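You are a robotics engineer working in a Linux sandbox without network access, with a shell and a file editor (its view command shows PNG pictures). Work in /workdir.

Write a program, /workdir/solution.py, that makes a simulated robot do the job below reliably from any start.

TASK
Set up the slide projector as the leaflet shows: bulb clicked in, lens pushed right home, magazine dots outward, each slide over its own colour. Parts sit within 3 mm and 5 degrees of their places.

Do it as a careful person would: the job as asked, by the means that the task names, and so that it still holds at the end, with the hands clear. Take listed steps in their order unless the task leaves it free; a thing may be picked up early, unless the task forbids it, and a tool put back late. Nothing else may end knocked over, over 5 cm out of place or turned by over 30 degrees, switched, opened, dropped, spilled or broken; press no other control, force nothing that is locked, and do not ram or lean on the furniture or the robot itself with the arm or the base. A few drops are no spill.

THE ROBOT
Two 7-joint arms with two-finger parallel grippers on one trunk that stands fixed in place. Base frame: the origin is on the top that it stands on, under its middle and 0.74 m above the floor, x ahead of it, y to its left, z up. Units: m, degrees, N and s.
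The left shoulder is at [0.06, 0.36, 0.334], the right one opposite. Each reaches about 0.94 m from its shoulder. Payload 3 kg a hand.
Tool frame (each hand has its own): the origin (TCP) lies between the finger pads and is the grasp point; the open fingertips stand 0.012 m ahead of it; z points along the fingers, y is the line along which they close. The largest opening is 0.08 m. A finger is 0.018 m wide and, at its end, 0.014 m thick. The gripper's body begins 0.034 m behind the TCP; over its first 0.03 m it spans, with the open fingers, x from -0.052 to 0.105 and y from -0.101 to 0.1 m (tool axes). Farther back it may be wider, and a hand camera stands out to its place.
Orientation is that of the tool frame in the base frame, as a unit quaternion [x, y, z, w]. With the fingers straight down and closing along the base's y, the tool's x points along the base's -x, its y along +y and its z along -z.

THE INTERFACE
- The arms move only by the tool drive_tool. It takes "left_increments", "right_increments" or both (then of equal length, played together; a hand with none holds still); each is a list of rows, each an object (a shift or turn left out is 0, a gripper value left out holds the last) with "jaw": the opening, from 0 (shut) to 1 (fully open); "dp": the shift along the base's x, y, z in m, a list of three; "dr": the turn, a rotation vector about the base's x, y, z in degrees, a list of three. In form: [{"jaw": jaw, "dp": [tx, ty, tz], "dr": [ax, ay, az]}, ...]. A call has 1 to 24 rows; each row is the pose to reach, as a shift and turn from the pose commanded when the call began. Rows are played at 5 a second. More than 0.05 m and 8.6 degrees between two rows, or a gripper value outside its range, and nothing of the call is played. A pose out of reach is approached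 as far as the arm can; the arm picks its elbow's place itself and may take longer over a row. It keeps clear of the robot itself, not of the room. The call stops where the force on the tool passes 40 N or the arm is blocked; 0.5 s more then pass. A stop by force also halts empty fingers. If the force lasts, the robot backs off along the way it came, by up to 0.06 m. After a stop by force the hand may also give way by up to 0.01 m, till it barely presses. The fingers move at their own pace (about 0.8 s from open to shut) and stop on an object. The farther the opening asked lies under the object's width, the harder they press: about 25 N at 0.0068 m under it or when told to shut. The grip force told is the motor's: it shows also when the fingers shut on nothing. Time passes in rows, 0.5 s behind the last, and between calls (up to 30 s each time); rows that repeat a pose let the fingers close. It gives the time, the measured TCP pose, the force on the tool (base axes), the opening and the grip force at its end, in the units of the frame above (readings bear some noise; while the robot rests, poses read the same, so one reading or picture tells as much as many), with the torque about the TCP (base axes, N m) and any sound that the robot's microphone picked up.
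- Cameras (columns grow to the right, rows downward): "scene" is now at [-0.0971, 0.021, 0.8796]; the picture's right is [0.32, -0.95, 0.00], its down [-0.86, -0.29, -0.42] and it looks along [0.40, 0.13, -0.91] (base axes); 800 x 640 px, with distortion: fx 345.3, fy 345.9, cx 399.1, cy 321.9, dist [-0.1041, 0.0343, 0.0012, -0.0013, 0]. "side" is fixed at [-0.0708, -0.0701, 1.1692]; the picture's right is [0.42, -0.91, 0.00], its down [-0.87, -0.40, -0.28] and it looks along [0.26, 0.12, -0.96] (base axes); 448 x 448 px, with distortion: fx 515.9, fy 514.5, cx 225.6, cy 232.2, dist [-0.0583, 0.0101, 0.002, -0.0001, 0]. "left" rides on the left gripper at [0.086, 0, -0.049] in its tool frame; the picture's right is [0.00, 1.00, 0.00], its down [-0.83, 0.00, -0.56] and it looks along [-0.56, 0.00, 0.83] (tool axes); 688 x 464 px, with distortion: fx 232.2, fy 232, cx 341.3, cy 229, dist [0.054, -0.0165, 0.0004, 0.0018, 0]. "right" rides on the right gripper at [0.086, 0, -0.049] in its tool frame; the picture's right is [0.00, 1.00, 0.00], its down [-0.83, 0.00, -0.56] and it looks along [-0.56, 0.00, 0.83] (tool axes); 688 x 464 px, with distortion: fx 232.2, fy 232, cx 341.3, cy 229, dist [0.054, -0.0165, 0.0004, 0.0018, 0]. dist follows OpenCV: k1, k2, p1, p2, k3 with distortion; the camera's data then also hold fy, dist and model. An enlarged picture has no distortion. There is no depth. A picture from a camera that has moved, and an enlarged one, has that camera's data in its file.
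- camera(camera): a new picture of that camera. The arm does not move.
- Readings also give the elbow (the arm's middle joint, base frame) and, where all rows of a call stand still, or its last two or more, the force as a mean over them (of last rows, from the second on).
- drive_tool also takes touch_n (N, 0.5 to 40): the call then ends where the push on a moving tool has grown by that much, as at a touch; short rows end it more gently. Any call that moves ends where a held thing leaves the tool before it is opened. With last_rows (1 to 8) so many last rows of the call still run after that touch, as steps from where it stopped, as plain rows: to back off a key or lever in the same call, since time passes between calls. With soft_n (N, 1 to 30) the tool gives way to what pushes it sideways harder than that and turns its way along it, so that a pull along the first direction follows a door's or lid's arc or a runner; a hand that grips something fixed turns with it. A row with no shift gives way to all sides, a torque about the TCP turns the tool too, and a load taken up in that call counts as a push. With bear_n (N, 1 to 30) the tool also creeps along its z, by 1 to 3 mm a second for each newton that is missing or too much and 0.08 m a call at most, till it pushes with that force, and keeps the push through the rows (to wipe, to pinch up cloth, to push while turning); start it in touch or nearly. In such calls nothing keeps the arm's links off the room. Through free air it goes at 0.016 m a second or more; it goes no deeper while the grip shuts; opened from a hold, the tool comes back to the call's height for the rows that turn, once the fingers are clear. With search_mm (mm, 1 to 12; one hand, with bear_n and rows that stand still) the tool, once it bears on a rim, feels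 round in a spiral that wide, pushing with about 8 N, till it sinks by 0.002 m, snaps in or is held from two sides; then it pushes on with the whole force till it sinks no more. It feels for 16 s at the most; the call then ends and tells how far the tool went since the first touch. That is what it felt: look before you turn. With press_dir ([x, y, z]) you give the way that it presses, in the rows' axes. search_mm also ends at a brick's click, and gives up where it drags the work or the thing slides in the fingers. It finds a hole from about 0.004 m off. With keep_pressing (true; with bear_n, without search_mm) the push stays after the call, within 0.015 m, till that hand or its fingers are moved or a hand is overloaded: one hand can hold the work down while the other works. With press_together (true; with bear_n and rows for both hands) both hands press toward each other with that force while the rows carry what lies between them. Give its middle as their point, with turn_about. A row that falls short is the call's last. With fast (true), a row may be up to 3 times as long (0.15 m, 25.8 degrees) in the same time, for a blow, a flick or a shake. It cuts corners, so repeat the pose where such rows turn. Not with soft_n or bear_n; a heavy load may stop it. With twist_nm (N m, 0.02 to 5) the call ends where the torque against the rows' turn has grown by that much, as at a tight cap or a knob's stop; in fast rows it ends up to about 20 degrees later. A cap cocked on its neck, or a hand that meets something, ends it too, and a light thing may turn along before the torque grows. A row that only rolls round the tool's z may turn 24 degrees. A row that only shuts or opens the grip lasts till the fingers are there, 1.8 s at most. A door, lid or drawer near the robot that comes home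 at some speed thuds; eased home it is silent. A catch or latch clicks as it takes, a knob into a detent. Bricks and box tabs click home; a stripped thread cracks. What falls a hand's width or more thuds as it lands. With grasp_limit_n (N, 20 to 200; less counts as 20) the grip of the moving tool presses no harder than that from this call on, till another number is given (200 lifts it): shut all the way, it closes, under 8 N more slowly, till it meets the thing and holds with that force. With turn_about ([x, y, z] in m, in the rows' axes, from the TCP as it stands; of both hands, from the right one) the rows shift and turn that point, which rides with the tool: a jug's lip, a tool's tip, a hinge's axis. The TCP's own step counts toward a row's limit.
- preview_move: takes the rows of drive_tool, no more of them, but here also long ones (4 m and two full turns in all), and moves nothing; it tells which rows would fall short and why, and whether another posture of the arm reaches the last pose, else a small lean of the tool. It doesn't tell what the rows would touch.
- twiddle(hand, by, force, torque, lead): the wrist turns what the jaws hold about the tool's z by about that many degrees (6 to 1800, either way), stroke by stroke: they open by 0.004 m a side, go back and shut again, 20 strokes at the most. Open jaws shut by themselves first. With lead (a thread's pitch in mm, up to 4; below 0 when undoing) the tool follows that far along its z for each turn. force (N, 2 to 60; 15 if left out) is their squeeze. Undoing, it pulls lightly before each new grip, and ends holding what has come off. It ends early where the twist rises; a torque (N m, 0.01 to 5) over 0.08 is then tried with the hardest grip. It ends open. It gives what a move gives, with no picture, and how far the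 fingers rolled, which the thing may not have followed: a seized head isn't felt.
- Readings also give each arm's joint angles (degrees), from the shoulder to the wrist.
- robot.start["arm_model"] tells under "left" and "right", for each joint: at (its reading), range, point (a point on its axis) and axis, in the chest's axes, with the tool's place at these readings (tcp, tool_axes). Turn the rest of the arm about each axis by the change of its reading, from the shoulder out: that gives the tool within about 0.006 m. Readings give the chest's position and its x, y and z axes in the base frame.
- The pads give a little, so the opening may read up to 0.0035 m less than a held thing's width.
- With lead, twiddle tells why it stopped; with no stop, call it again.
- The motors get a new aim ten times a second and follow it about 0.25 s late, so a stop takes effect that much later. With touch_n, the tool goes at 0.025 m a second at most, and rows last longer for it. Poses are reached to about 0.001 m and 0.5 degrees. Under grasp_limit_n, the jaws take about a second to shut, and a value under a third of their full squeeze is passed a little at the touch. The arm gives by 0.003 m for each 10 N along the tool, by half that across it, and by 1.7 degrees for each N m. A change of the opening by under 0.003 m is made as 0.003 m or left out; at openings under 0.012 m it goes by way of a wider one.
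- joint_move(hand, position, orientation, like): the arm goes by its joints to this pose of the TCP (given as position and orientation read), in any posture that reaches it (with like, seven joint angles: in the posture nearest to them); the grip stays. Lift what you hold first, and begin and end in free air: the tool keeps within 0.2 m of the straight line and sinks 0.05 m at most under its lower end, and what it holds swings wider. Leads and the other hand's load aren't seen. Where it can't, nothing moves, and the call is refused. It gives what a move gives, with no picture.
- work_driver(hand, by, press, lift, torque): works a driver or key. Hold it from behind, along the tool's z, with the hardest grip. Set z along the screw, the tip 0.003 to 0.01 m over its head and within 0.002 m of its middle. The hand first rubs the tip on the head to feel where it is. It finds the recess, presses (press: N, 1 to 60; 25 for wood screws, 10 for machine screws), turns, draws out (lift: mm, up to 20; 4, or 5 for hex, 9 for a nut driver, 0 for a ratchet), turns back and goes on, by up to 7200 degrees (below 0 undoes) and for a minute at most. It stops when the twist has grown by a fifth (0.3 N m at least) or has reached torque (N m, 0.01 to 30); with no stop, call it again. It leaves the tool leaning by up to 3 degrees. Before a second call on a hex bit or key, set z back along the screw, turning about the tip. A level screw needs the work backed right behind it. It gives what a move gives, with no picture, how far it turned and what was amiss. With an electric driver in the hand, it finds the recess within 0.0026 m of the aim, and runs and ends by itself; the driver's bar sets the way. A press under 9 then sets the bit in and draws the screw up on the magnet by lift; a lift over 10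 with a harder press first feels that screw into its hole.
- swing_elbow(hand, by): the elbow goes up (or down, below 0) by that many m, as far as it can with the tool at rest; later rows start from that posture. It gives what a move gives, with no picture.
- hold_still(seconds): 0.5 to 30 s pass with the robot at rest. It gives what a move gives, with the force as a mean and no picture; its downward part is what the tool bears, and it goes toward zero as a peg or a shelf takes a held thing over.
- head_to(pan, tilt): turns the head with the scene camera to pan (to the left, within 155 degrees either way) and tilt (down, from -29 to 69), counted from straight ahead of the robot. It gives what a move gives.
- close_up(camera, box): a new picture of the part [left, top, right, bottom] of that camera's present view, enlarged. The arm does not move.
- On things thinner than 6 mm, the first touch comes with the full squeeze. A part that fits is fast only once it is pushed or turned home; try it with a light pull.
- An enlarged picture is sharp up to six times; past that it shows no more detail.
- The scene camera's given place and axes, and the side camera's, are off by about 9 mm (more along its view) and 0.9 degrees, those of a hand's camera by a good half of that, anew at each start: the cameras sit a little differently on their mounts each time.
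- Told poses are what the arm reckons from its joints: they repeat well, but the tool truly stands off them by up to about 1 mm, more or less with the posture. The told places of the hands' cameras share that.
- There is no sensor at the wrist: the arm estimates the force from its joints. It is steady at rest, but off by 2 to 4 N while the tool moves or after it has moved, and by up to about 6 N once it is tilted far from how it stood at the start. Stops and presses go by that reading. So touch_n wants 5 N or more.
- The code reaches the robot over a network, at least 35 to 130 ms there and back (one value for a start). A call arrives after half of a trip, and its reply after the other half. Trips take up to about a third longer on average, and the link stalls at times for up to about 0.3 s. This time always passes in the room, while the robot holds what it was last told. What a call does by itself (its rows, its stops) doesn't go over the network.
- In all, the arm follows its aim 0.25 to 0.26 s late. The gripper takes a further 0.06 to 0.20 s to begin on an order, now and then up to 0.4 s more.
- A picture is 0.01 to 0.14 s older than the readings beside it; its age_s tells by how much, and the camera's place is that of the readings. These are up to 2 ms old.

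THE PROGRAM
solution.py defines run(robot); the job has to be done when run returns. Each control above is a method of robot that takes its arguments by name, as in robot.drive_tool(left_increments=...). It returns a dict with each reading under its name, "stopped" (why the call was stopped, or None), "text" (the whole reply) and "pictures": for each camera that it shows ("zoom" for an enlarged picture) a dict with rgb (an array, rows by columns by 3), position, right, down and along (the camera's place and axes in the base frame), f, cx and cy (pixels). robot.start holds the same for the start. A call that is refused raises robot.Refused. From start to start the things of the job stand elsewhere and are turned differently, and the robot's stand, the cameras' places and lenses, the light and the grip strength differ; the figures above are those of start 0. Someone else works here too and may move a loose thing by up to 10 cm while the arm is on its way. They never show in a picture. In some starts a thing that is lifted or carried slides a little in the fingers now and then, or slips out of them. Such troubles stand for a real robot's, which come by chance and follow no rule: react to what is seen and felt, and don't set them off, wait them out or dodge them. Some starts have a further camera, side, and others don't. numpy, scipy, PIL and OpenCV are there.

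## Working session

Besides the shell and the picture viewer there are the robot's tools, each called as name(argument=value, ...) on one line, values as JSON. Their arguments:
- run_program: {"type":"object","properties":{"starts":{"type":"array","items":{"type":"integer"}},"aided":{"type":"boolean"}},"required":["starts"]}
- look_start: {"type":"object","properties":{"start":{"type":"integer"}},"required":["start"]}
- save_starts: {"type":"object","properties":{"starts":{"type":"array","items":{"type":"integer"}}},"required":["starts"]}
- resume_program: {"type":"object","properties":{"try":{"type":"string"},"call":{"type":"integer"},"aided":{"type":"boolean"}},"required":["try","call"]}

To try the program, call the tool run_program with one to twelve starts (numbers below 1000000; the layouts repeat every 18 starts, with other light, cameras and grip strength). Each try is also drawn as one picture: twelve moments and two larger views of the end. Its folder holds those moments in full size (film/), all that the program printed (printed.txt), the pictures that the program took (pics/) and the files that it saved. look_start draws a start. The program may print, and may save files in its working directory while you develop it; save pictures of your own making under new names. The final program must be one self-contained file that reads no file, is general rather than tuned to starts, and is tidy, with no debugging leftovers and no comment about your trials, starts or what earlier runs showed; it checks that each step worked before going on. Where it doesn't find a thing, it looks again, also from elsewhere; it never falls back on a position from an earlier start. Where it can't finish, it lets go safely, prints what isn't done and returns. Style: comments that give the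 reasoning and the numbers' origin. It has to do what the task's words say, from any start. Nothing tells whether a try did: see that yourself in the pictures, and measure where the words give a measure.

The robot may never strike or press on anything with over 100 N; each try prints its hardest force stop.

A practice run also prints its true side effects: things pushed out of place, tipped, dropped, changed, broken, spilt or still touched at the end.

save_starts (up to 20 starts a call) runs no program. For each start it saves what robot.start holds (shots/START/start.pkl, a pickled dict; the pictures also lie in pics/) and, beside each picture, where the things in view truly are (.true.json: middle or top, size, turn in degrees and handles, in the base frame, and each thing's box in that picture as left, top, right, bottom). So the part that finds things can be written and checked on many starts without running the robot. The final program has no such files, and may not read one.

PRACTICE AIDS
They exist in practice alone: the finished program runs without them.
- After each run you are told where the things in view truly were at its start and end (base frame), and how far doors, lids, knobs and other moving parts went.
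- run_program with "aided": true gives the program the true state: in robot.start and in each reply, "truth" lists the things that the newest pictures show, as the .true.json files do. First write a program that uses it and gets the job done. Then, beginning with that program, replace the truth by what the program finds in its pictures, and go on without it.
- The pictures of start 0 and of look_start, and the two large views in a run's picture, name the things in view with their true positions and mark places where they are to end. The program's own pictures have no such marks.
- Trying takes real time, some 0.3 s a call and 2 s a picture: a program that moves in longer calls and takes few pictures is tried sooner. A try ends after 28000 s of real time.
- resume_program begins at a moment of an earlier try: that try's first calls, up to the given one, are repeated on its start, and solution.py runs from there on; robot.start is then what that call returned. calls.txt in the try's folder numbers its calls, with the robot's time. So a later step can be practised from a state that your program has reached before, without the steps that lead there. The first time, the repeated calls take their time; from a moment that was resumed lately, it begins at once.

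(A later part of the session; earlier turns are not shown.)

```bash
cd /workdir; cat src/job.py
```

```text
# ---------------------------------------------------------------- doing the job
TOUCH = 8  # N; twice the error of the force reading, and half of what shoves the projector along the table
CLICK = (22, 32)  # N; the bulb's socket takes it at some 15, and no push fit needs over 30
DOTS = np.array([[PITCH * (k - 2), -29.3, 17.5] for k in range(5)]) / 1000  # their middles, in the magazine's frame


class Job(Scout):
    allotted = False  # whether the dots of the magazine in its tray have been read

    def move(self, hand, poses, step=0.02, **options):
        trouble = self.rig.glide(hand, poses, step, **options)
        if trouble:
            raise Setback(f"the {hand} hand didn't get there: {trouble}")

    def withdraw(self, hand):
        """Draw the open fingers straight back, slowly at first; where the arm can't follow that, lift them off."""
        rig, tool = self.rig, self.rig.tool(hand)
        rig.glide(hand, [tool @ shift(z=-back) for back in (0.003, 0.008, 0.015, 0.025, HOVER)])
        if apart(rig.tool(hand), tool)[0] < CLEAR - 0.01:
            rig.glide(hand, [shift(z=up) @ rig.tool(hand) for up in (0.005, 0.015, CLEAR)], 0.01, touch_n=TOUCH)

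    def grasp(self, hand, part, T, grip, visit):
        """From the visit's first pose, close the fingers on the part, which was seen at T."""
        rig = self.rig
        hold, opening = visit.choice
        tool = T @ hold
        try:
            self.move(hand, [tool @ shift(z=-0.06)])
            if isinstance(part, Plate) and abs(hold[0, 2]) > 0.9:
                # Beside a plate that lies flat, the fingertips feel for the ground and stay just clear of it.
                self.move(hand, [tool @ shift(z=-0.004)], 0.005, touch_n=TOUCH)
                if rig.glide(hand, [tool @ shift(z=0.008)], 0.0007, touch_n=TOUCH):
                    hold = hold @ shift(z=(inv(tool) @ rig.tool(hand))[2, 3] - 0.0005)
            if rig.glide(hand, [T @ hold], 0.005, touch_n=TOUCH):
                self.snags.append(T @ hold)
                raise Setback(f"something is in the way of the fingers at the {part.name}")
            rig.jaws(hand, 0)
            if not self.fills(hand, grip):
                rig.jaws(hand, opening)
                raise Setback(f"the fingers missed the {part.name}")
        except Setback:
            rig.glide(hand, [tool @ shift(z=-HOVER)], 0.01)
            part.sure = False
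            raise
        self.failures.pop()
        part.holder, part.T, part.grip, part.fast, part.alarms = hand, inv(hold), grip, False, 0

    def fills(self, hand, grip):
        """Whether the opening fits this grip. The pads give by up to 3.5 mm (on a slide, by one); a long part may lie askew."""
        return max(grip.width - 0.004, 0.001) < self.rig.width(hand) < 1.04 * grip.width + 0.002

    def pick(self, part, aside=False):
        rig = self.rig
        self.empty_hands()
        for _ in range(6):
            _, hand, grip, visit = self.plan_pick(part, aside=aside)
            if hand is None:
                self.clear_way(part)
                continue
            self.park(OTHER[hand])
            self.visit(hand, visit, visit.choice[1])
            before = self.where(part)
            self.find(hand, part)
            distance, angle = apart(before, self.where(part))
            if distance < 0.006 and angle < 5 and self.has_room(hand, part, *visit.choice):
                break
            self.failures.pop()
        else:
            raise Setback(f"no hand gets at the {part.name}")
        # A part that is in its seat, or on the way in, comes out the way it went in.
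        home, mouth = self.where(part.home), np.array(part.entry[-1]) / 1000
        offset = (inv(home) @ self.where(part) - part.seat)[:3, 3]
        inside = np.linalg.norm(np.cross(offset, unit(mouth))) < 0.008 and 0 < (mouth - offset) @ unit(mouth) < 0.08
        out = home[:3, :3] @ unit(mouth) * ((mouth - offset) @ unit(mouth)) if inside else 0.006 * Z
        self.grasp(hand, part, self.where(part), grip, visit)
        part.sure = part.level or not isinstance(part, Plate)  # an edge-on look tells enough only of a plate that stood level
        self.move(hand, [shift(*way) @ rig.tool(hand) for way in (0.002 * unit(out), out, out + 0.054 * Z)], 0.01)

    def empty_hands(self):
        for hand in OTHER:
            for part in self.load(hand):
                self.set_down(part)

    def has_room(self, hand, part, hold, opening):
        """Whether the way to this hold is still free, once the things close to it have been measured too."""
        tool = self.where(part) @ hold
        boxes, halves = stacked(hand_boxes(opening))
        boxes = np.array(sampled([tool @ shift(z=-HOVER), tool]))[:, None] @ boxes

        def gap(other):
            return box_gap(boxes, halves, *stacked(placed(self.where(other), other.boxes))).min()

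        others = [other for other in self.known() if other is not part and other.holder not in OTHER]
        for other in others:
            if other.holder is None and not other.sure and gap(other) < 0.012:
                self.refine(hand, other)
        return all(gap(other) > 0 for other in others)

    def clear_way(self, part):
        """Where there is no room to take a part, set aside a neighbour whose turn is still to come, or else draw the part out."""
        others = [other for other in self.steps if other is not part and other.holder is None and not isinstance(other, Plate)]
        for other in sorted(others, key=lambda other: apart(other.T, self.where(part))[0])[:2]:
            if self.plan_pick(part, [other])[1] and self.plan_pick(other, aside=True)[1]:
                self.pick(other, aside=True)
                self.check_hold(other)
                return self.set_down(other)
        self.drag(part)

    def drag(self, part):
        """Slide a part along the table, with the shut fingertips bearing lightly on it."""
        rig, (hand, visit) = self.rig, self.plan_drag(part)
        if visit.poses is None:
            raise Setback(f"no hand has room to take the {part.name}")
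        move, tool, before = visit.choice, visit.poses[1], self.where(part)
        self.dead_ends.append(before[:2, 3])
        self.park(OTHER[hand])
        rig.jaws(hand, 0)
        self.visit(hand, visit)
        self.find(hand, part)
        if apart(before, self.where(part))[0] > 0.006:
            return
        try:
            self.move(hand, [tool @ shift(z=-0.015)], 0.005, touch_n=TOUCH)
            rig.glide(hand, [tool @ shift(z=0.008)], 0.001, touch_n=TOUCH)
            start = rig.tool(hand)
            rig.glide(hand, [move @ start], 0.0065, bear_n=TOUCH, press_dir=[0, 0, -1], touch_n=2.5 * TOUCH)
            part.T = shift(*(rig.tool(hand) - start)[:2, 3]) @ part.T
        finally:
            part.level = part.sure = False
            self.withdraw(hand)
        self.inspect(part)

    def check_hold(self, part):
        """See how the part lies in the fingers. It can slide between the pads, and swing about their line."""
        hand = part.holder
        self.rig.rest()
        if self.rig.width(hand) < 0.001:
            self.lose(part)
            raise Setback(f"the {part.name} has slipped out")
        if part.edge_on():
            return
        tool, T = self.rig.tool(hand), self.where(part)
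        sighting = self.measure(self.picture(hand, part, 0.008), part, [0.002, 0.0003, 0.002, 1, 3, 1], 0.005, tool)
        if part.blindness(inv(part.T)):
            aside = np.cross(sighting.T[:3, 3] - T[:3, 3], unit(T[:3, 3] - apply(tool, HAND_EYE)))
            part.sure &= shows(part, sighting) and np.linalg.norm(aside) < 0.0015
            return
        if sighting.found < part.least + 0.12:
            pads = tool @ shift(z=PAD)
            swings = [pads @ turn("y", angle) @ inv(pads) @ T for angle in (0, 12, -12, 25, -25, 40, -40, 55, -55, 75, -75)]
            wider = self.climb(self.picture(hand, part, 0.025), part, swings, [0.005, 0.0005, 0.005, 2, 8, 2], 0.01, 0.00025,
                               lambda sighting: sighting.found * min(sighting.share, 0.6), 15, pads)[1]
            sighting = wider if wider.found > 1.5 * sighting.found else sighting  # among so many poses, chance does more
        if not shows(part, sighting):
            part.grip = part.grip._replace(cost=np.inf)
            raise Hitch(f"the {part.name} has slipped")
        distance, angle = apart(sighting.T, T)
        if distance > 0.0012 or angle > 1.7:  # less than that is the fit's own scatter
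            self.note(part, sighting.T, hand)
        part.sure = not part.blindness(inv(part.T))

    def end_shows(self, plate):
        """Whether a plate that stands edge-on to the hand's camera ends where it should."""
        shot, T = self.picture(plate.holder, plate, 0.008), self.where(plate)
        tips = apply(T, SIGNS * plate.boxes[0][1] * [0, 1, 1])
        tip = tips[np.argmin(shot.project(tips)[:, 1])]
        beyond = unit(np.cross(shot.pose[:3, 0], tip - shot.eye))
        along = np.arange(-0.005, 0.004, 0.0002)
        shown = shot.sample(shot.channels, shot.project(tip + along[:, None] * beyond))
        # The end is the first sharp step in colour. It measures 0.2 at least, and the edge of a shadow under 0.1.
        steps = np.linalg.norm((shown[4:] - shown[:-4]) * [0.4, 1, 1], axis=1)
        ended = steps > np.clip(0.55 * steps.max(), 0.1, 0.2)
        if not shot.sees(tip[None], self.screens(tip, plate))[0] or not (ended.any() or plate.level):
            return True
        end = along[2 + np.argmax(ended) + np.argmax(steps[np.argmax(ended):][:5])]
        # Its corner is rounded by 0.2 mm; what the other hand has measured may be off by a further millimetre.
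        return abs(end + 0.0002) < (0.0013 if plate.level else 0.0021)

    def show_side(self, part):
        """Where a part stands edge-on or end-on to its holder's camera, only the other one sees how it lies."""
        hand, side = part.holder, np.sign(FOOT[part.holder][1])
        # The fingers point toward the other arm or ahead, one above the other.
        ways = [(dip / 25, [shift(x, side * 0.05, 0.22) @ turn("z", -side * heading) @ turn("y", 90 + dip) @ turn("z", roll)], None)
                for x in (0.32, 0.42) for heading in (0, 45, 90) for dip in (10, 25, 40) for roll in (90, -90)]
        visit = self.best_visit(self.space(hand), ways, self.hull(hand))
        if visit.poses is None:
            raise Setback(f"the {part.name} can't be held up")
        self.park(OTHER[hand])
        self.visit(hand, visit)
        T, pads = self.where(part), self.rig.tool(hand) @ shift(z=PAD)
        viewer = self.view(corners(placed(T, part.boxes)), np.sign(pads[2, 1]) * pads[:3, 1], 0.18, part)
        swings = [pads @ turn("y", angle) @ inv(pads) @ T for angle in (0, 15, -15, 30, -30)]
        sighting = self.climb(self.picture(viewer, part, 0.02), part, swings, [0.005, 0.001, 0.005, 1, 8, 1], 0.012, 0.00025,
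                              lambda sighting: sighting.found * min(sighting.share, 0.8), 10, pads)[1]
        if sighting.share < 0.5 or not shows(part, sighting):
            raise Hitch(f"the {viewer} hand doesn't see the {part.name}")
        self.failures.pop()
        self.note(part, sighting.T, hand)
        part.sure = True

    def set_down(self, part):
        rig, hand = self.rig, part.holder
        visit = self.plan_rest(part)
        if visit.poses is None:
            raise Setback(f"there is no room to set the {part.name} down")
        self.park(OTHER[hand])
        self.visit(hand, visit)
        low = visit.poses[-1]
        if not rig.glide(hand, [shift(z=0.008) @ low], 0.004, touch_n=TOUCH):
            rig.glide(hand, [shift(z=-0.026) @ low], 0.0015, touch_n=TOUCH)
        self.failures.pop()
        rig.jaws(hand, rig.width(hand) + 0.012)
        self.note(part, visit.choice, None)
        part.level = part.sure = False
        self.withdraw(hand)
        self.find(hand, part)

    def hand_over(self, part, grip, give, take):
        rig, giver, taker = self.rig, part.holder, OTHER[part.holder]
        self.park(taker)
        self.visit(giver, give)
        self.check_hold(part)
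        self.visit(taker, take, take.choice[1])
        sighting = self.measure(self.picture(taker, part, 0.005), part, [0.0015] * 3 + [1.5] * 3, 0.005)
        if not shows(part, sighting) or sighting.found < part.least + 0.12:  # so close and in free air, a true fit is a good one
            raise Hitch(f"the {taker} hand doesn't see the {part.name}")
        width = part.grip.width
        self.grasp(taker, part, sighting.T, grip, take)
        self.failures.pop()
        rig.jaws(giver, width + 0.008)
        self.withdraw(giver)

    def check_home(self, hand, part, near):
        """Measure the part's home anew, as a whole or near the seat, which is what the hand has to hit."""
        home = part.home
        around = placed(pose(part.seat[:3, 3]), [box(-70, 70, -70, 70, -35, 10)]) if near else home.boxes
        shot = self.rig.shot(hand, corners(placed(self.where(home), around)))
        spread, reach = ([0.001, 0.001, 0.0005, 0.1, 0.1, 0.2], 0.003) if near else ([0.003, 0.003, 0.0007, 0.1, 0.1, 1], 0.007)
        sighting = self.measure(shot, home, spread, reach, seeds=range(3))
        if sighting.share > 0.1 and sighting.found > home.least:
            self.note(home, sighting.T, home.holder)
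        elif sighting.share > 0.1 and not near:
            home.sure = False
            raise Setback(f"the {home.name} isn't where it was")

    def push_home(self, hand, part, landing, feel):
        """From the mouth of its seat, ease the part in until it touches. Gives whether that was at the end."""
        rig = self.rig
        *_, near, seated = self.entry_poses(part, landing, part.T)
        way, depth = unit(seated[:3, 3] - near[:3, 3]), apart(seated, near)[0]

        def short():
            return (seated[:3, 3] - rig.tool(hand)[:3, 3]) @ way

        def astray():
            return np.linalg.norm(np.cross(seated[:3, 3] - rig.tool(hand)[:3, 3], way))

        def push(distance, step, force):
            return rig.glide(hand, [shift(*way * distance) @ rig.tool(hand)], step, touch_n=force)

        rig.sounds.clear()
        if not rig.glide(hand, [near, near, shift(*way * -0.004) @ seated], 0.003, touch_n=TOUCH):
            push(0.012, 0.001, TOUCH)
        if feel and short() > part.slack and rig.width(hand) > 0.001:
            rig.do("drive_tool", **{hand + "_increments": [{"dp": [0, 0, 0]}] * 2}, bear_n=TOUCH, search_mm=4, press_dir=way.tolist())
            if short() < depth - 0.008 and astray() < 0.005:
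                push(short() + 0.008, 0.001, TOUCH)
        for force in CLICK if part.name == "bulb" and short() < 0.009 and astray() < 0.005 else ():  # its base is 11 mm long
            if "snap" not in rig.sounds:
                push(0.014, 0.001, force)
        if astray() < 0.005 and ("snap" in rig.sounds if part.name == "bulb" else short() < part.slack):
            return True
        rig.glide(hand, [shift(*way * (short() - depth)) @ rig.tool(hand)], 0.005)
        return False

    def put_in(self, part, visit):
        rig, hand, landing = self.rig, part.holder, visit.choice
        self.park(OTHER[hand])
        self.visit(hand, visit)
        self.check_hold(part)
        self.check_home(hand, part, False)
        way = self.entry_poses(part, landing, part.T)[:-1]
        self.move(hand, way, 0.005, touch_n=TOUCH)
        edge_on = part.edge_on()
        try:
            for feel in (False, True):
                self.check_hold(part)
                # After the other hand has looked twice, the touch may decide.
                if not part.sure or edge_on and part.alarms < 2 and not self.end_shows(part):
                    part.alarms += 1
                    raise Hitch(f"the {part.name} seems to have slipped")
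                self.check_home(hand, part, True)
                if self.push_home(hand, part, landing, feel):
                    break
            else:
                raise Setback(f"the {part.name} doesn't go in")
        except Setback:
            rig.glide(hand, way[::-1], 0.01)
            raise
        self.failures.pop()
        rig.jaws(hand, part.grip.width + part.play)
        part.holder, part.T = part.home, part.seat @ turn("z", round(yaw_of(landing)))
        part.fast, part.level, part.sure = True, False, False
        self.withdraw(hand)
        self.check_home(hand, part, True)
        if edge_on:
            self.inspect(part)
        else:
            sighting = self.measure(self.picture(hand, part, 0.006), part, [0.002] * 3 + [2] * 3, 0.006)
            if not shows(part, sighting):
                raise Setback(f"the {part.name} doesn't show in its place")
            self.note(part, sighting.T, part.home)
        if not self.sits_home(part):
            raise Setback(f"the {part.name} isn't right home")

    def sits_home(self, part):
        """Whether a part, as just measured, is in its seat; then it counts as put in.

        The seat holds a part true, so the bounds only allow for the measuring. The bulb has to have clicked.
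        """
        seen = inv(self.where(part.home)) @ self.where(part)
        seat = min((part.seat @ turn("z", round(yaw_of(landing))) for _, landing in part.landings), key=lambda T: apart(T, seen)[1])
        distance, angle = apart(seat, seen)
        part.sure = distance < 0.0035 and angle < 8 and (part.fast or part.name != "bulb")
        if part.sure:
            part.holder, part.T, part.level = part.home, seat, True
        return part.sure

    def read_dots(self, magazine):
        """The colours along the side of the magazine that is taken for its front, or None if it is bare."""
        T = self.where(magazine)
        hand = self.view(apply(T, DOTS), -T[:3, 1], 0.2, magazine)
        self.find(hand, magazine)
        shot = self.picture(hand, magazine, 0.03)
        dots = shot.project(apply(self.where(magazine), DOTS[:, None] + 0.003 * SIGNS * [1, 0, 1]))
        # Shade dims and tints all the dots alike, so only their differences count.
        shown = shot.sample(Colours(shot).channels, dots).mean(1)
        shown -= shown.mean(0)
        if shown[:, 1].std() < 0.25:  # in warmth the dots scatter by 0.8, a bare side by 0.02
            return None
        return max(itertools.permutations(COLOURS), key=lambda order: (shown * [PAINTS[colour][:3] for colour in order]).sum())

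    def face_dots(self, magazine):
        """The magazine's two sides differ only by the dots; look until they have been seen."""
        bare = []
        for _ in range(2):
            try:
                if self.read_dots(magazine):
                    return
                bare.append(magazine.T)
            except Setback:
                if magazine.T is None:
                    raise
            magazine.T = magazine.T @ HALF_TURN
        if bare:
            magazine.T = bare[-1] @ HALF_TURN  # the side that can't be seen

    def install(self, part):
        """Take a part and put it in, with changes of grip if need be."""
        if not part.home.sure:
            self.inspect(part.home)
        if part.holder not in OTHER and not (part.sure or part.level and part.holder is None):
            self.inspect(part)
            if self.sits_home(part):
                return
        if part.name == "magazine" and part.holder is None:
            self.face_dots(part)
        for changes in range(6):
            if part.holder not in OTHER:
                self.pick(part)
            self.check_hold(part)
            if not part.sure:
                self.show_side(part)
            visit = self.seat_visit(part.holder, part, part.T, part.grip.width) if part.seats_with(part.grip) else NOWHERE
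            bearable = visit.cost - 3 * changes  # each change of grip makes the next one less welcome
            rests = part.rests_with(part.grip)
            if bearable > (RELAY_COST if rests else HANDOVER_COST + 3):
                cost, *meeting = [np.inf] if rests else self.plan_handover(part)
                if cost + HANDOVER_COST < bearable:
                    self.hand_over(part, *meeting)
                    continue
                if visit.poses is None or rests:
                    self.set_down(part)
                    continue
            return self.put_in(part, visit)
        raise Setback(f"no hand can put the {part.name} in")

    def allot_slots(self, magazine):
        """Read the dots of the magazine in its tray; each slide belongs over its own colour."""
        order = self.read_dots(magazine)
        if order is None:
            magazine.T, magazine.sure = magazine.T @ HALF_TURN, False
            raise Setback("the magazine's dots don't face outward")
        for dot, colour in zip(DOTS, order):
            self.kit[colour + " slide"].seat[0, 3] = dot[0]
        self.allotted = True

    def recover(self, undisturbed):
        """See what the hands still hold, and where everything else is."""
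        rig = self.rig
        rig.rest()
        for hand in OTHER:
            for part in self.load(hand):
                part.level = part.sure = False
                if rig.width(hand) < 0.001:
                    self.lose(part)
        # A survey takes the hands out past the table's edge, which is no place for a load if it can be helped.
        if not (undisturbed and any(self.load(hand) for hand in OTHER)):
            self.survey()
        if any(part.holder in OTHER and part.grip.cost == np.inf for part in self.steps):
            self.empty_hands()

    def todo(self):
        return [part for part in self.steps if not (part.holder is part.home and part.sure)]

    def next_part(self):
        """The leaflet leaves the slides' order free, so one that is easy to get at goes first."""
        todo = self.todo()
        if todo[0].home.name != "magazine":
            return todo[0]
        for part in todo:
            if part.holder is not None:
                return part
        costs = []
        for part in todo:
            costs.append(self.plan_pick(part)[0])
            if costs[-1] < 10:
                break
        return todo[int(np.argmin(costs))]

    def prepare(self):
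        """Get the arms out of the head's view, over whatever may stand there, and align the hands' cameras."""
        self.unseen = [box(420, 800, -500, 500, 0, 268), box(50, 650, -700, 700, 0, 120)]
        self.park_both()
        for hand in OTHER:
            if not self.rig.calibrate(hand):
                raise Setback(f"the {hand} camera doesn't make out the fingers")
        self.rig.do("head_to", pan=0, tilt=66)

    def work(self, undisturbed):
        """Go on from whatever state things are in, until a last look from the head finds nothing amiss."""
        magazine = self.kit["magazine"]
        if self.table is None:
            self.prepare()
        for _ in range(3):
            self.recover(undisturbed)
            if not self.todo():
                return
            while self.todo():
                if magazine in self.todo():
                    self.allotted = False
                if self.todo()[0].home is magazine and not self.allotted:
                    self.allot_slots(magazine)
                self.install(self.next_part())

    def run(self):
        """Give up only after a dozen setbacks with no step gained."""
        setbacks, least, undisturbed = 0, len(self.steps), False
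        while setbacks < 12:
            try:
                self.work(undisturbed)
                break
            except Setback as setback:
                print(f"Setback: {setback}.")
                setbacks = setbacks + 1 if len(self.todo()) >= least else 1
                least = min(least, len(self.todo()))
                undisturbed = isinstance(setback, Hitch) and setbacks < 5
        for leave in (self.empty_hands, self.park_both):
            try:
                leave()
            except Setback as setback:
                print(f"Setback: {setback}.")
        left = ", ".join(part.name for part in self.todo())
        print(f"Not done: {left}." if left else "The projector is set up.")


def run(robot):
    Job(Rig(robot)).run()
```

```bash
cd /workdir; cat src/kit.py; cat src/plan.py
```

```text
# ---------------------------------------------------------------- how each part is held and where it goes
Grip = namedtuple("Grip", "T width cost")  # the tool in the part's frame, and the part's width there
PAD = 0.003  # the pads' middle lies this far ahead of the TCP, and 9 mm behind the fingertips
HAND_EYE = np.array([0.086, 0, -0.049])  # where a hand's camera rides
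HALF_TURN = turn("z", 180)
ROUND_ABOUT = [turn("z", angle) for angle in range(0, 360, 12)]
COLOURS = ("red", "white", "blue", "yellow", "green")  # as the leaflet has them, from the projector's back
STEEP = (0, 10, -10, 20, -20, 29, -29, 40, -40, 52, -52)  # the camera meets the table at 30, the rear block at 53


def mm(x=0.0, y=0.0, z=0.0):
    return shift(x / 1000, y / 1000, z / 1000)


def grips(at, closing, approach, width, leans=(0,), cost=0.0, pad=(0, 0)):
    """Grips on this point of a part, either way round, leaning about the closing line.

    The point lies in the pads' middle, or else so many mm off it along the tool's x and z.
    """
    return [Grip(pose(np.array(at) / 1000, np.column_stack([np.cross(y, approach), y, approach]))
                 @ turn("y", lean) @ mm(-pad[0], 0, -pad[1]) @ shift(z=-PAD), width / 1000, cost + (lean / 40) ** 2)
            for y in (closing, -closing) for lean in leans]


class Part:
    """A thing on the table, with the stances in which it may rest there, the usual one first.

    `least` is the share of its edges that a picture must show: true fits find more, and false ones less.
    `rolls` lists the turns that leave a round part as it was, `alike` those that the edges don't tell. `grips` serve to put a part in, `spare` ones only
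    to get it out of a tight place. `seat` is its place in the frame of its `home`, and `entry` gives the offsets
    (mm) by which it gets there, from far to near. `landings` are the poses, relative to the seat, in which it
    may be let go, each with a cost, and `play` is how far (m) the fingers open for that. It may be let go if it
    stops short by no more than `slack` (m).
    """

    def __init__(self, name, shape, boxes, least=0.5, stances=(SAME,), grips=(), spare=(), rolls=(SAME,),
                 alike=(SAME,), home=None, seat=None, entry=(), landings=None, play=0.008, slack=0.003):
        self.name, self.shape, self.boxes, self.least = name, shape, boxes, least
        self.stances, self.rolls, self.alike = list(stances), rolls, alike
        self.leans = []  # further stances, for a fallen part
        self.looks = [shape]  # the colours by which a fallen part is sought
        self.jams = [SAME]  # poses, relative to the seat, in which it may stick
        self.grips, self.spare = ([grip._replace(cost=grip.cost + 2.5 * self.blindness(grip.T)) for grip in some if self.clears(grip)]
                                  for some in (grips, spare))
        self.home, self.seat, self.entry, self.play, self.slack = home, seat, entry, play, slack
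        self.landings = landings or [(0.0, roll) for roll in rolls]
        self.holder = None  # the hand that holds it, or its home once it is put in
        self.T = None  # its pose, relative to the holder if it has one
        self.grip = None  # by which a hand holds it
        self.level = True  # whether it is known to stand in its usual stance
        self.sure = False  # whether a hand's camera has measured it where it stands
        self.fast = False  # whether it was pushed home
        self.alarms = 0  # how often it has seemed to slip in the present grip
        self.last = None  # where it was last known to be
        self.decoys = []  # places where it seemed to be, but wasn't

    def seats_with(self, grip):
        return any(grip is other for other in self.grips)

    def rests_with(self, grip):
        """Whether this grip can leave it on the table in its usual stance. If not, it goes from hand to hand."""
        return len(self.rolls) > 1 or grip.T[2, 2] < -0.5

    def edge_on(self):
        return False

    def likeliest(self, guesses, most):
        """The best poses of these (match, pose), but for those where it has been sought in vain twice."""
        return [T for match, T in sorted(guesses, key=lambda guess: -guess[0])
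                if match > 0.2 and sum(np.linalg.norm(T[:3, 3] - place) < 0.015 for place in self.decoys) < 2][:most]

    def levelled(self, T, index=0):
        """The pose nearest to T in which it rests in one of its stances."""
        stance = max((self.stances[index] @ same for same in (*self.alike, *self.rolls)), key=lambda S: S[2, :3] @ T[2, :3])
        return shift(*T[:2, 3]) @ turn("z", yaw_of(T @ inv(stance))) @ stance

    def blindness(self, hold):
        """From 0 to 1, how nearly the hand's camera sees only a round part's thick end, which doesn't tell how it leans."""
        off_axis = np.degrees(np.arccos(unit(apply(hold, HAND_EYE))[2]))
        return max(1 - off_axis / 22, 0) * (len(self.rolls) > 1)

    def clears(self, grip):
        boxes, halves = stacked(HAND_BOXES)
        return box_gap((grip.T @ boxes)[None], halves, *stacked(self.boxes))[0] > 0.003


class Plate(Part):
    """A slide or glass. It goes in the way round that it stands in its rack, unless that is hard."""

    def __init__(self, name, colour, size, rounding, glass, by_faces, by_edges, **seating):
        thickness, side, self.pitch = size  # the pitch is that of the slots in its rack
        top, leans = side / 2 - 6, (0, 15, -15, 30, -30)  # the fingers' shanks then stay above its neighbours
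        holds = grips((0, 0, top), X, -Z, thickness, leans, by_faces) + grips((0, 0, top - 4), Y, -Z, side, leans, by_edges)
        holds += grips((0, 0, -top), X, Z, thickness, (0,), by_faces + 2)
        spare = []
        for way in (1, -1):
            for slant in np.radians((-12, 0, 12, 24, 36, 48, 60, 72)):
                holds += grips((0, way * top, top), X, -np.cos(slant) * Z - np.sin(slant) * way * Y, thickness, (0,), by_faces + 2)
            # If it lies flat, the fingertips take its edges just clear of the table.
            for closing, off, lean in itertools.product((Y, Z), (0, 14, -14), (0, 20, -20)):
                spare += grips(way * (1 - thickness / 2) * X + off * np.cross(X, closing), closing, -way * X, side, (lean,),
                               6 + abs(off) / 7 + abs(lean) / 5, (-9 * np.sign(lean), 9))
        # In its rack it stands 4 mm above the table.
        stances = [mm(z=side / 2 + 4), mm(z=thickness / 2) @ turn("y", 90)]
        super().__init__(name, plate_shape(colour, thickness, side, rounding, glass),
                         [box(-thickness / 2, thickness / 2, -side / 2, side / 2, -side / 2, side / 2)], 0.5, stances, holds, spare,
                         alike=[flip @ turn("x", angle) for flip in (SAME, HALF_TURN) for angle in range(0, 360, 90 if glass else 180)],
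                         landings=[(0.0, SAME), (6.0, HALF_TURN)], play=0.005, slack=0.004, **seating)
        self.leans = [mm(z=side / 2 * np.cos(np.radians(lean)) + 4) @ turn("y", lean) for lean in (30, 60)]
        self.leans += [mm(z=side / 2 + 11) @ turn("x", swing) for swing in (20, 45)]  # dropped back askew into its rack
        self.jams += [mm(z=10) @ turn("x", swing) for swing in (20, -20, 45, -45, 70, -70)]

    def seats_with(self, grip):
        return True

    def rests_with(self, grip):
        return False

    def edge_on(self):
        """Whether a hand holds it by its faces."""
        return self.holder in OTHER and abs(self.T[1, 0]) > 0.9


def make_kit():
    """All the things by name, the easiest to tell first, and the parts in the leaflet's order."""
    projector = Part("projector", projector_shape(), PROJECTOR_BOXES, 0.33)
    bulb = Part("bulb", bulb_shape(), [box(-14, 14, -14, 14, -17.6, 28.5), box(-8, 8, -8, 8, -28.5, -17.6)], 0.42,
                stances=[mm(z=14) @ turn("y", -90), mm(z=36.6)], rolls=ROUND_ABOUT,
                grips=grips((0, 0, 14), Y, -Z, 28) + grips((2, 0, 5), Y, -X, 28, (0, 12, -12, 25, -25, 45, -45), 1)
                + grips((4, 0, 12), Y, -X, 28, (52, -52), 2),
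                spare=[grip for z, width, cost in ((16, 28, 3), (-5, 28, 3), (-17, 25, 5))
                       for grip in grips((3, 0, z), Y, -X, width, STEEP, cost)]
                + [grip for x in (0, 5, -5) for grip in grips(O, Z, -X, 57, (0,), 3, (x, 5))],
                home=projector, seat=mm(SOCKET_X, AXIS_Y, 87.3), entry=[(0, 0, 45), (0, 0, 16)])
    condenser, heat_filter = (
        Plate(name, colour, (thickness, 52, 44), 0.8, 20, 2, 0, home=projector, seat=mm(x, AXIS_Y, AXIS_Z), entry=[(0, 0, 68), (0, 0, 31)])
        for name, colour, thickness, x in (("condenser", "grey", 10, CONDENSER_X), ("heat filter", "jade", 5, FILTER_X)))
    cover = Part("cover", cover_shape(), [box(-62, 62, -40, 40, 0, 78), box(-25, 25, -7, 7, 78, 96)],
                 stances=[SAME, mm(z=40) @ turn("x", 90), mm(z=62) @ turn("y", 90)],
                 grips=grips((0, 0, 89), Y, -Z, 14) + grips((0, 0, 92), Y, -Z, 14, (15, -15, 30, -30), 0.5)
                 + grips((0, 0, 89), X, -Z, 50, (0,), 1.5), 
                 spare=grips((0, 0, 92), X, -Z, 50, (15, -15, 30, -30), 3) + [grip for way in (1, -1) for grip in
                       grips((0, way * 38.5, 7), Y, Z, 3, (0, 25, -25), 5) + grips((way * 60.5, 0, 7), X, Z, 3, (0, 25, -25, 45, -45), 6)
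                       + grips((0, way * 2, 90), X, unit((0, -2 * way, -1)), 50, (0,), 4)],
                 alike=(SAME, HALF_TURN),
                 home=projector, seat=mm(-55, AXIS_Y, 50), entry=[(0, 0, 90), (0, 0, 74)], landings=[(0.0, SAME), (0.0, HALF_TURN)])
    cover.leans = [mm(z=87.5) @ turn("x", 151)]  # upside down, it tips over on its handle
    cover.looks.append(hood_shape())
    lens = Part("lens", lens_shape(), [box(-18, 18, -18, 18, -36, 4), box(-23, 23, -23, 23, 4, 36)], 0.46,
                stances=[mm(z=23) @ turn("y", -90)], rolls=ROUND_ABOUT,
                grips=grips((2, 0, 21), Y, -X, 46, (0, 15, -15, 30, -30, 45, -45)),
                spare=grips((2, 0, -15), Y, -X, 36, STEEP, 3) + grips((2, 0, 0), Z, -X, 72, (0,), 4),
                home=projector, seat=mm(74, AXIS_Y, AXIS_Z) @ turn("y", 90), entry=[(48, 0, 45), (48, 0, 0), (44, 0, 0)])
    lens.leans = [mm(z=36), mm(z=36) @ turn("x", 180)]
    # The cover stands in the way of the hand's body, so the magazine lands on its outer edge, leaning outward.
    magazine = Part("magazine", magazine_shape(), [box(-59, 59, -29, 29, 0, 28)], 0.4,
                    stances=[SAME, mm(z=28) @ turn("x", 180), mm(z=29) @ turn("x", 90), mm(z=59) @ turn("y", 90)],
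                    grips=grips((33, 0, 24), Y, -Z, 58, (0, 10, -10)) + grips((-25, 0, 22), Y, -Z, 58, (0, 25, -25), 3),
                    spare=[grip for x in (0, 30, -30) for grip in grips((x, 0, 20), Y, -Z, 58, (0, 20, -20, 40, -40), 3)]
                    + [grip._replace(T=turn("x", lean) @ mm(0, 24 * np.sin(np.radians(lean))) @ grip.T) for lean in (8, -8)
                       for x in (33, -33) for grip in grips((x, 0, 24), Y, -Z, 58, (0,), 6)]
                    + [grip for x in (22, -22) for grip in grips((x, 0, 8), Y, Z, 58, (0, 20, -20), 6)
                       + grips((x, 19, 14), Z, -Y, 28, (0, 20, -20), 6) + grips((x, -19, 14), Z, Y, 28, (0, 20, -20), 6)],
                    alike=(SAME, HALF_TURN), home=projector, seat=mm(0, TRAY_Y, 50), entry=[(0, 0, 60), (0, 0, 15)], play=0.009,
                    landings=[(lean / 8, mm(0, -28.6) @ turn("x", lean) @ mm(0, 29)) for lean in (7, 9, 11)])
    magazine.jams += [mm(0, way * 7, 5.5) @ turn("x", way * 11) for way in (1, -1)]  # with one side on the tray's rim
    red, white, blue, yellow, green = slides = [
        Plate(colour + " slide", colour, (3, 50, 36), 1, 0, 0, 6, home=magazine, seat=mm(PITCH * (k - 2), 0, 29), entry=[(0, 0, 70), (0, 0, 29)])
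        for k, colour in enumerate(COLOURS)]
    slope = np.degrees(np.arctan2(265, 148.5))
    leaflet = Part("leaflet", leaflet_shape(), placed(mm(0, -96.5) @ turn("x", slope), [box(-210, 210, 0, 304, -25, 3)])
                   + [box(-210, 210, -40, 100, 0, 95), box(-210, 210, 10, 100, 0, 190), box(-210, 210, 45, 100, 0, 268)])
    block = Part("lamp block", block_shape(), [box(-30, 30, -30, 30, 0, 19)])
    things = [leaflet, projector, cover, magazine, lens, red, blue, yellow, green, heat_filter, white, condenser, bulb, block]
    return {part.name: part for part in things}, [bulb, condenser, heat_filter, cover, lens, magazine, *slides]


# ---------------------------------------------------------------- choosing hands, grips and postures
Visit = namedtuple("Visit", "cost poses angles choice")  # the tool's way, the posture to begin in, what was chosen
NOWHERE = Visit(np.inf, None, None, None)
PARK = np.array([20, -35, -62, 135, -25, 65, -40.0])  # out to the side, where the arm hides little of the table
HOVER = 0.075  # from this far back, the hand's camera has a part in the middle of its picture
CLEAR = 0.05  # from this far back, the open fingers are clear of what they held
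# For a change of grip: from hand to hand, by way of the table, and the same for a plate, which then lies flat.
HANDOVER_COST, RELAY_COST, FLAT_COST = 6.0, 11.0, 45.0
UPRIGHT = np.array([turn("z", heading) @ turn("y", 180) for heading in range(0, 360, 15)])  # the fingers straight down


def sampled(poses, step=0.012):
    return [poses[0]] + [between(a, b, s) for a, b in zip(poses, poses[1:])
                         for s in np.linspace(0, 1, int(apart(a, b)[0] / step) + 2)[1:]]


def and_off(poses):
    """A way to where the hand lets go, with the room that it then needs to draw back."""
    return [*poses, poses[-1] @ shift(z=-CLEAR), poses[-1]]


class Planner:
    """Knows where the things are, and finds ways for the hands among them."""

    def __init__(self, rig):
        self.rig = rig
        self.kit, self.steps = make_kit()
        self.walls = room_boxes((0, -0.6), (0.645, 0.6))  # about a small table, until the true one has been seen
        self.unseen = []  # boxes that stand for things not yet found
        self.racks = {}  # for each slide or glass, the stretch of rack that it was found in
        self.bare = np.zeros((0, 2))  # points of the table with nothing near them
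        self.failures = []  # (hand, tool pose) where something didn't work
        self.dead_ends = []  # places where no hand had room to take a part
        self.snags = []  # tool poses on the way to which a finger met something

    def frame(self, part):
        if part.holder is None:
            return SAME
        return self.rig.tool(part.holder) if part.holder in OTHER else self.where(part.holder)

    def where(self, part):
        return self.frame(part) @ part.T

    def note(self, part, T, holder):
        """The part is now at T, with this holder."""
        part.holder = holder
        part.T = squared(inv(self.frame(part)) @ T)
        # The pads keep a plate, and the axis of a round part that is held across, in the plane midway between them.
< truncated lines 228-266 >
...ures:
                    distance, angle = apart(T, poses[-1])
                    cost += 4 * (hand == space.hand and distance < 0.015) * max(1 - angle / 40, 0)
                clear.append((cost + narrowness(gap, 0.001, 0.012), poses, choice))
        cost, index, angles = space.best_posture([way[:2] for way in clear], hull, self.rig.angles(space.hand), limit)
        return NOWHERE if index is None else Visit(cost, clear[index][1], angles, clear[index][2])

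    def pick_visit(self, space, part, T, grip, limit=np.inf):
        """How a hand takes the part if it lies at T; the choice is (the tool in the part's frame, the opening)."""
        def snags(tool):
            return sum(apart(tool, snag)[0] < 0.012 and abs(tool[:3, 1] @ snag[:3, 1]) > 0.9 for snag in self.snags)

        tools = [T @ roll @ grip.T for roll in part.rolls if (T @ roll @ grip.T)[2, 2] < -0.3]
        best = NOWHERE
        # Where a finger has met something, a narrow opening may still get by.
        for play, cost, dread in ((0.016, 0.0, 12), (0.007, 1.5, 5)):
            opening = min(grip.width + play, 0.08)
            ways = [(dread * snags(tool), [tool @ shift(z=-HOVER), tool], inv(T) @ tool) for tool in tools]
            visit = self.best_visit(space, ways, hand_boxes(opening), min(limit, best.cost) - cost)
            if visit.poses:
                best = visit._replace(cost=visit.cost + cost, choice=(visit.choice, opening))
        return best

    def entry_poses(self, part, landing, held):
        """The tool's way into the seat, for a part held at this pose."""
        last = part.seat @ landing @ inv(held)
        return [self.where(part.home) @ mm(*offset) @ last for offset in [*part.entry, O]]

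    def seat_visit(self, hand, part, held, width, limit=np.inf):
        """How this hand puts the part in; the choice is the landing."""
        ways = []
        for cost, landing in part.landings:
            poses = self.entry_poses(part, landing, held)
            # A camera that ends up lower than the seat can't look into it.
            below = (self.where(part.home) @ part.seat)[2, 3] > apply(poses[-1], HAND_EYE)[2]
            ways.append((cost + 2.5 * below, and_off(poses), landing))
        return self.best_visit(self.space(hand, [part]), ways, hand_boxes(width + part.play), limit)

    @staticmethod
    def second_grips(part, held, width, grip):
        """Where a second hand has room for this grip beside the first: (cost, the tool in the part's frame)."""
        tools = np.array([held @ roll @ grip.T for roll in part.rolls])
        tools = tools[tools[:, 2, 2] < 0.45]  # the wrists need room too, so the hands come from well apart
        if not len(tools):
            return []
        boxes, halves = stacked(hand_boxes(min(grip.width + 0.012, 0.08)))
        first = stacked(hand_boxes(width + 0.008))
        gaps = np.min([box_gap(tools[:, None] @ shift(z=-back) @ boxes, halves, *first) for back in (0, 0.02, 0.05)], 0)
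        return [(narrowness(gap, 0.003, 0.012) + 2 * max(T[2, 2], 0), inv(held) @ T) for gap, T in zip(gaps, tools) if gap > 0.003]

    def onward(self, hand, part, grip, changes, known, limit=np.inf):
        """What it costs to get the part from this grip into its seat, with so many changes of grip at most."""
        key = hand, id(grip)
        if key not in known:
            known[key] = self.seat_visit(hand, part, inv(grip.T), grip.width).cost if part.seats_with(grip) else np.inf
        best = known[key]
        if changes and part.rests_with(grip):
            return min(best, RELAY_COST)
        for second in part.grips if changes else ():
            cost = HANDOVER_COST + second.cost
            if cost < min(best, limit):
                if (id(grip), id(second)) not in known:
                    room = self.second_grips(part, inv(grip.T), grip.width, second)
                    known[id(grip), id(second)] = min([c for c, _ in room], default=np.inf)
                cost += known[id(grip), id(second)]
            if cost < min(best, limit):
                best = min(best, cost + self.onward(OTHER[hand], part, second, changes - 1, known, min(best, limit) - cost))
        return best

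    def odd_grips(self, space, part):
        """Spare grips on a round part, moved at random to where there is more room.

        They may be askew by 10 degrees, since the closing fingers turn the part straight.
        """
        T, found = self.where(part), []
        for grip in part.spare if len(part.rolls) > 1 else ():
            hull = hand_boxes(min(grip.width + 0.007, 0.08))
            holds = np.array([roll @ grip.T for roll in part.rolls])
            gaps = space.tool_gaps(T @ holds, hull).min(0)
            for hold in holds[np.argsort(-gaps)[:2]] if gaps.max() > -0.008 else ():
                errors = CHANCE.uniform(-1, 1, (60, 6)) * [0.002, 0, 0.002, *np.radians([6, 6, 10])]
                tries = hold @ np.array([twist(error) for error in errors])
                gaps = space.tool_gaps(T @ tries, hull).min(0)
                found.append((gaps.max(), Grip(tries[np.argmax(gaps)], grip.width, grip.cost + 1)))
        return [grip for gap, grip in sorted(found, key=lambda entry: -entry[0])[:24] if gap > 0.001]

    def plan_pick(self, part, without=(), aside=False):
        """The cheapest way to take a part, to put it in or just aside: (cost, hand, grip, visit)."""
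        best, known, picks = (np.inf, None, None, None), {}, {}
        spaces = {hand: self.space(hand, [part, *without]) for hand in OTHER}
        for changes, some in [*itertools.product(range(4), (part.grips, part.spare)), (1, None)]:
            if some is None:
                some = self.odd_grips(spaces["left"], part) if best[0] > RELAY_COST + 7 else []
            for grip, hand in itertools.product(sorted(some, key=lambda grip: grip.cost), OTHER):
                # No seat costs less than one, and that much is always to come.
                rest = 1 + changes * HANDOVER_COST if not part.rests_with(grip) else (
                    RELAY_COST if changes else 1 if some is part.grips else np.inf)
                least = grip.cost + (0 if aside else rest)
                if least + 0.5 >= best[0]:
                    continue
                room = best[0] - least
                if (hand, id(grip)) not in picks:
                    picks[hand, id(grip)] = self.pick_visit(spaces[hand], part, self.where(part), grip, room)
                visit = picks[hand, id(grip)]
                cost = grip.cost + visit.cost
                if visit.cost < room:
                    cost += 0 if aside else min(self.onward(hand, part, grip, changes, known, best[0] - cost), FLAT_COST)
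                    if cost < best[0]:
                        best = (cost, hand, grip, visit)
        return best

    def ways_out(self, space, part):
        """The shifts along the table that are open to a part, each with a cost for the lack of room at its end."""
        T, (boxes, halves), moves = self.where(part), stacked(part.boxes), []
        resting = part.levelled(T, isinstance(part, Plate))
        holds = np.array([resting @ roll @ grip.T for grip in part.grips + part.spare for roll in part.rolls])
        holds = holds[holds[:, 2, 2] < -0.9]
        for heading, length in itertools.product(UPRIGHT[:, :3, 0], (0.03, 0.06, 0.09, 0.13, 0.18)):
            move = shift(*heading * length)
            line, end = np.array(sampled([T, move @ T], 0.006))[:, None] @ boxes, (move @ T)[:2, 3]
            gaps = np.minimum(box_gap(line, halves, *space.room), ball_box_gap(FRAME_BALLS[None, :, :3], FRAME_BALLS[:, 3], line, halves))
            if gaps.min() > min(gaps[0], 0.002) - 0.001 and (end > self.area[0] + 0.03).all() and (end < self.area[1] - 0.03).all():
                lack = np.clip(0.012 - space.tool_gaps(move @ holds, hand_boxes(0.066))[:2].min(0), 0, 0.05)
                littered = np.linalg.norm(self.bare - end, axis=1).min(initial=0.06)
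                tried = sum(np.linalg.norm(place - end) < 0.035 for place in self.dead_ends)
                moves.append((10 * length + 500 * (lack.min() + lack.mean()) + 10 * (lack.min() > 0.008) + 30 * littered + 6 * tried, move))
        return moves

    def plan_drag(self, part):
        """How shut fingertips draw a part out of a tight place: (hand, visit). The choice is the part's shift."""
        hull, spaces = hand_boxes(0), {hand: self.space(hand, [part]) for hand in OTHER}
        # The fingertips, or their lowest edge if the hand leans, bear on the upper face.
        body, half = placed(self.where(part), part.boxes)[0]
        up = np.eye(3)[np.argmax(np.abs(body[2, :3]))] * np.sign(body[2, :3])
        spots = [np.array(spot) for spot in itertools.product((-0.8, 0, 0.8), repeat=3) if np.dot(spot, up) == 0]
        tips = [((lean / 30) ** 2 + (side / 15) ** 2, turn("y", lean) @ turn("x", side) @ mm(9 * np.sign(lean), -14 * np.sign(side), -12))
                for lean in (0, 12, -12, 25, -25, 40) for side in (0, 12, -12, 22, -22)]
        costs = np.repeat([2 * np.linalg.norm(spot) + cost for spot in spots for cost, _ in tips], len(UPRIGHT))
        tools = np.vstack([shift(*apply(body, half * (spot + up))) @ UPRIGHT @ tip for spot in spots for _, tip in tips])

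        def cramped(*poses):
            gaps = np.min([spaces["left"].tool_gaps(some, hull)[:2] for some in poses], (0, 1))
            return np.array([narrowness(gap, 0.001, 0.012) for gap in gaps])

        costs += cramped(tools, tools @ shift(z=-HOVER))
        costs, tools = (some[np.argsort(costs)[:min(np.isfinite(costs).sum(), 400)]] for some in (costs, tools))
        ways = [(cost + more, tool, move) for cost, move in self.ways_out(spaces["left"], part)
                for more, tool in zip(costs + cramped(move @ tools, between(SAME, move, 0.5) @ tools), tools)]
        # Neighbours in this list are much alike, so chance mixes them.
        ways = [(cost, [tool @ shift(z=-HOVER), tool, *and_off([between(tool, move @ tool, 0.5), move @ tool])], move)
                for cost, tool, move in sorted(ways, key=lambda way: way[0] + CHANCE.uniform(0, 3))[:80]]
        return min(((hand, self.best_visit(spaces[hand], ways, hull)) for hand in OTHER), key=lambda entry: entry[1].cost)

    @staticmethod
    def restings(part):
        """How a held part may be put down, best first: with the hand above it and clear of the table, and not tilted."""
        def option(stance, same, tilt):
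            tool = stance @ same @ inv(part.T) @ turn("y", tilt)
            tool = shift(z=-corners(placed(tool @ part.T @ inv(same), part.boxes))[:, 2].min()) @ tool
            low = corners(placed(tool, hand_boxes(part.grip.width))).min(0)[2]
            cost = tool[2, 2] + 3 * (tool[2, 2] > -0.3) + 10 * (low < 0.001) + abs(tilt) / 10 + (stance is not part.stances[0]) / 2
            return cost, tool @ part.T

        options = [min((option(stance, same, tilt) for same in (*part.rolls, *part.alike)), key=lambda option: option[0])
                   for stance in part.stances for tilt in (0, 15, -15, 30, -30, 50, -50)]
        return [T for _, T in sorted(options, key=lambda option: option[0])]

    def plan_rest(self, part):
        """Where the hand puts its load down so that it can be taken anew; the choice is the part's pose there."""
        hand, restings = part.holder, self.restings(part)
        takers = sorted(((grip.cost + self.seat_visit(taker, part, inv(grip.T), grip.width).cost, taker, grip)
                         for taker in OTHER for grip in part.grips), key=lambda entry: entry[0])
        spaces = {taker: self.space(taker, [part]) for taker in OTHER}
        best, count = NOWHERE, 0
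        boxes, halves = stacked(part.boxes)
        for tried, place in enumerate(CHANCE.permutation(self.bare)[:400]):
            if tried % 60 == 59 and not count:
                restings.pop(0)
            T = shift(*place) @ turn("z", CHANCE.uniform(0, 360)) @ restings[0]
            if box_gap((T @ boxes)[None], halves, *spaces[hand].room)[0] < 0.04:
                continue
            tool = T @ inv(part.T)
            visit = self.best_visit(spaces[hand], [(0.0, and_off([shift(z=0.06) @ tool, tool]), T)],
                                    hand_boxes(min(part.grip.width + 0.01, 0.08)), min(best.cost, 8))
            if visit.poses:
                rest, count = 30, count + 1  # any place is better than none
                for cost, taker, grip in takers:
                    limit = min(rest, best.cost - visit.cost) - cost
                    rest = min(rest, cost + self.pick_visit(spaces[taker], part, T, grip, limit).cost) if limit > 0.5 else rest
                best = min(best, visit._replace(cost=visit.cost + rest), key=lambda visit: visit.cost)
                if best.cost < takers[0][0] + 2 + count / 5:
                    break
        return best

    def plan_handover(self, part):
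        """Where the two hands meet: (cost, the taker's grip, the giver's visit, the taker's visit)."""
        giver, taker = part.holder, OTHER[part.holder]
        options, known = [], {}
        for changes in range(3):
            for grip in part.grips if not options else ():
                room = self.second_grips(part, part.T, part.grip.width, grip)
                rest = grip.cost + self.onward(taker, part, grip, changes, known) if room else np.inf
                options += [(cost + rest, grip, T) for cost, T in room if rest < np.inf]
        best = (np.inf, None, None, None)
        for cost, grip, T in sorted(options, key=lambda option: option[0])[:30]:
            if cost + 3 > best[0]:
                break
            # The hands come from their own sides, and mostly from above, to a place in front of the robot.
            second = part.T @ T
            across = unit(Z - second[:3, 2])
            ahead = unit(np.cross(across, Z + second[:3, 2] + 0.01 * X))
            meeting = inv(pose(part.T[:3, 3], np.column_stack([ahead, across, np.cross(ahead, across)])))
            ways = []
            for place, heading, pitch in itertools.product(((0.33, 0, 0.24), (0.4, 0, 0.33)), (0, 35, -35), (20, -15, -50)):
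                tool = pose(place) @ turn("z", heading) @ turn("y", pitch) @ turn("x" if giver == "left" else "y", 180) @ meeting
                ways.append((strain(postures(taker, tool @ second, 10)).min(initial=np.inf), and_off([tool]), None))
            give = self.best_visit(self.space(giver), ways, self.hull(giver), best[0] - cost)
            if give.poses:
                tool, opening = give.poses[0] @ second, min(grip.width + 0.012, 0.08)
                take = self.best_visit(self.space(taker, (), give.angles), [(0.0, [tool @ shift(z=-HOVER), tool], (T, opening))],
                                       hand_boxes(opening))
                if cost + give.cost + take.cost / 2 < best[0]:
                    best = (cost + give.cost + take.cost / 2, grip, give, take)
        return best
```

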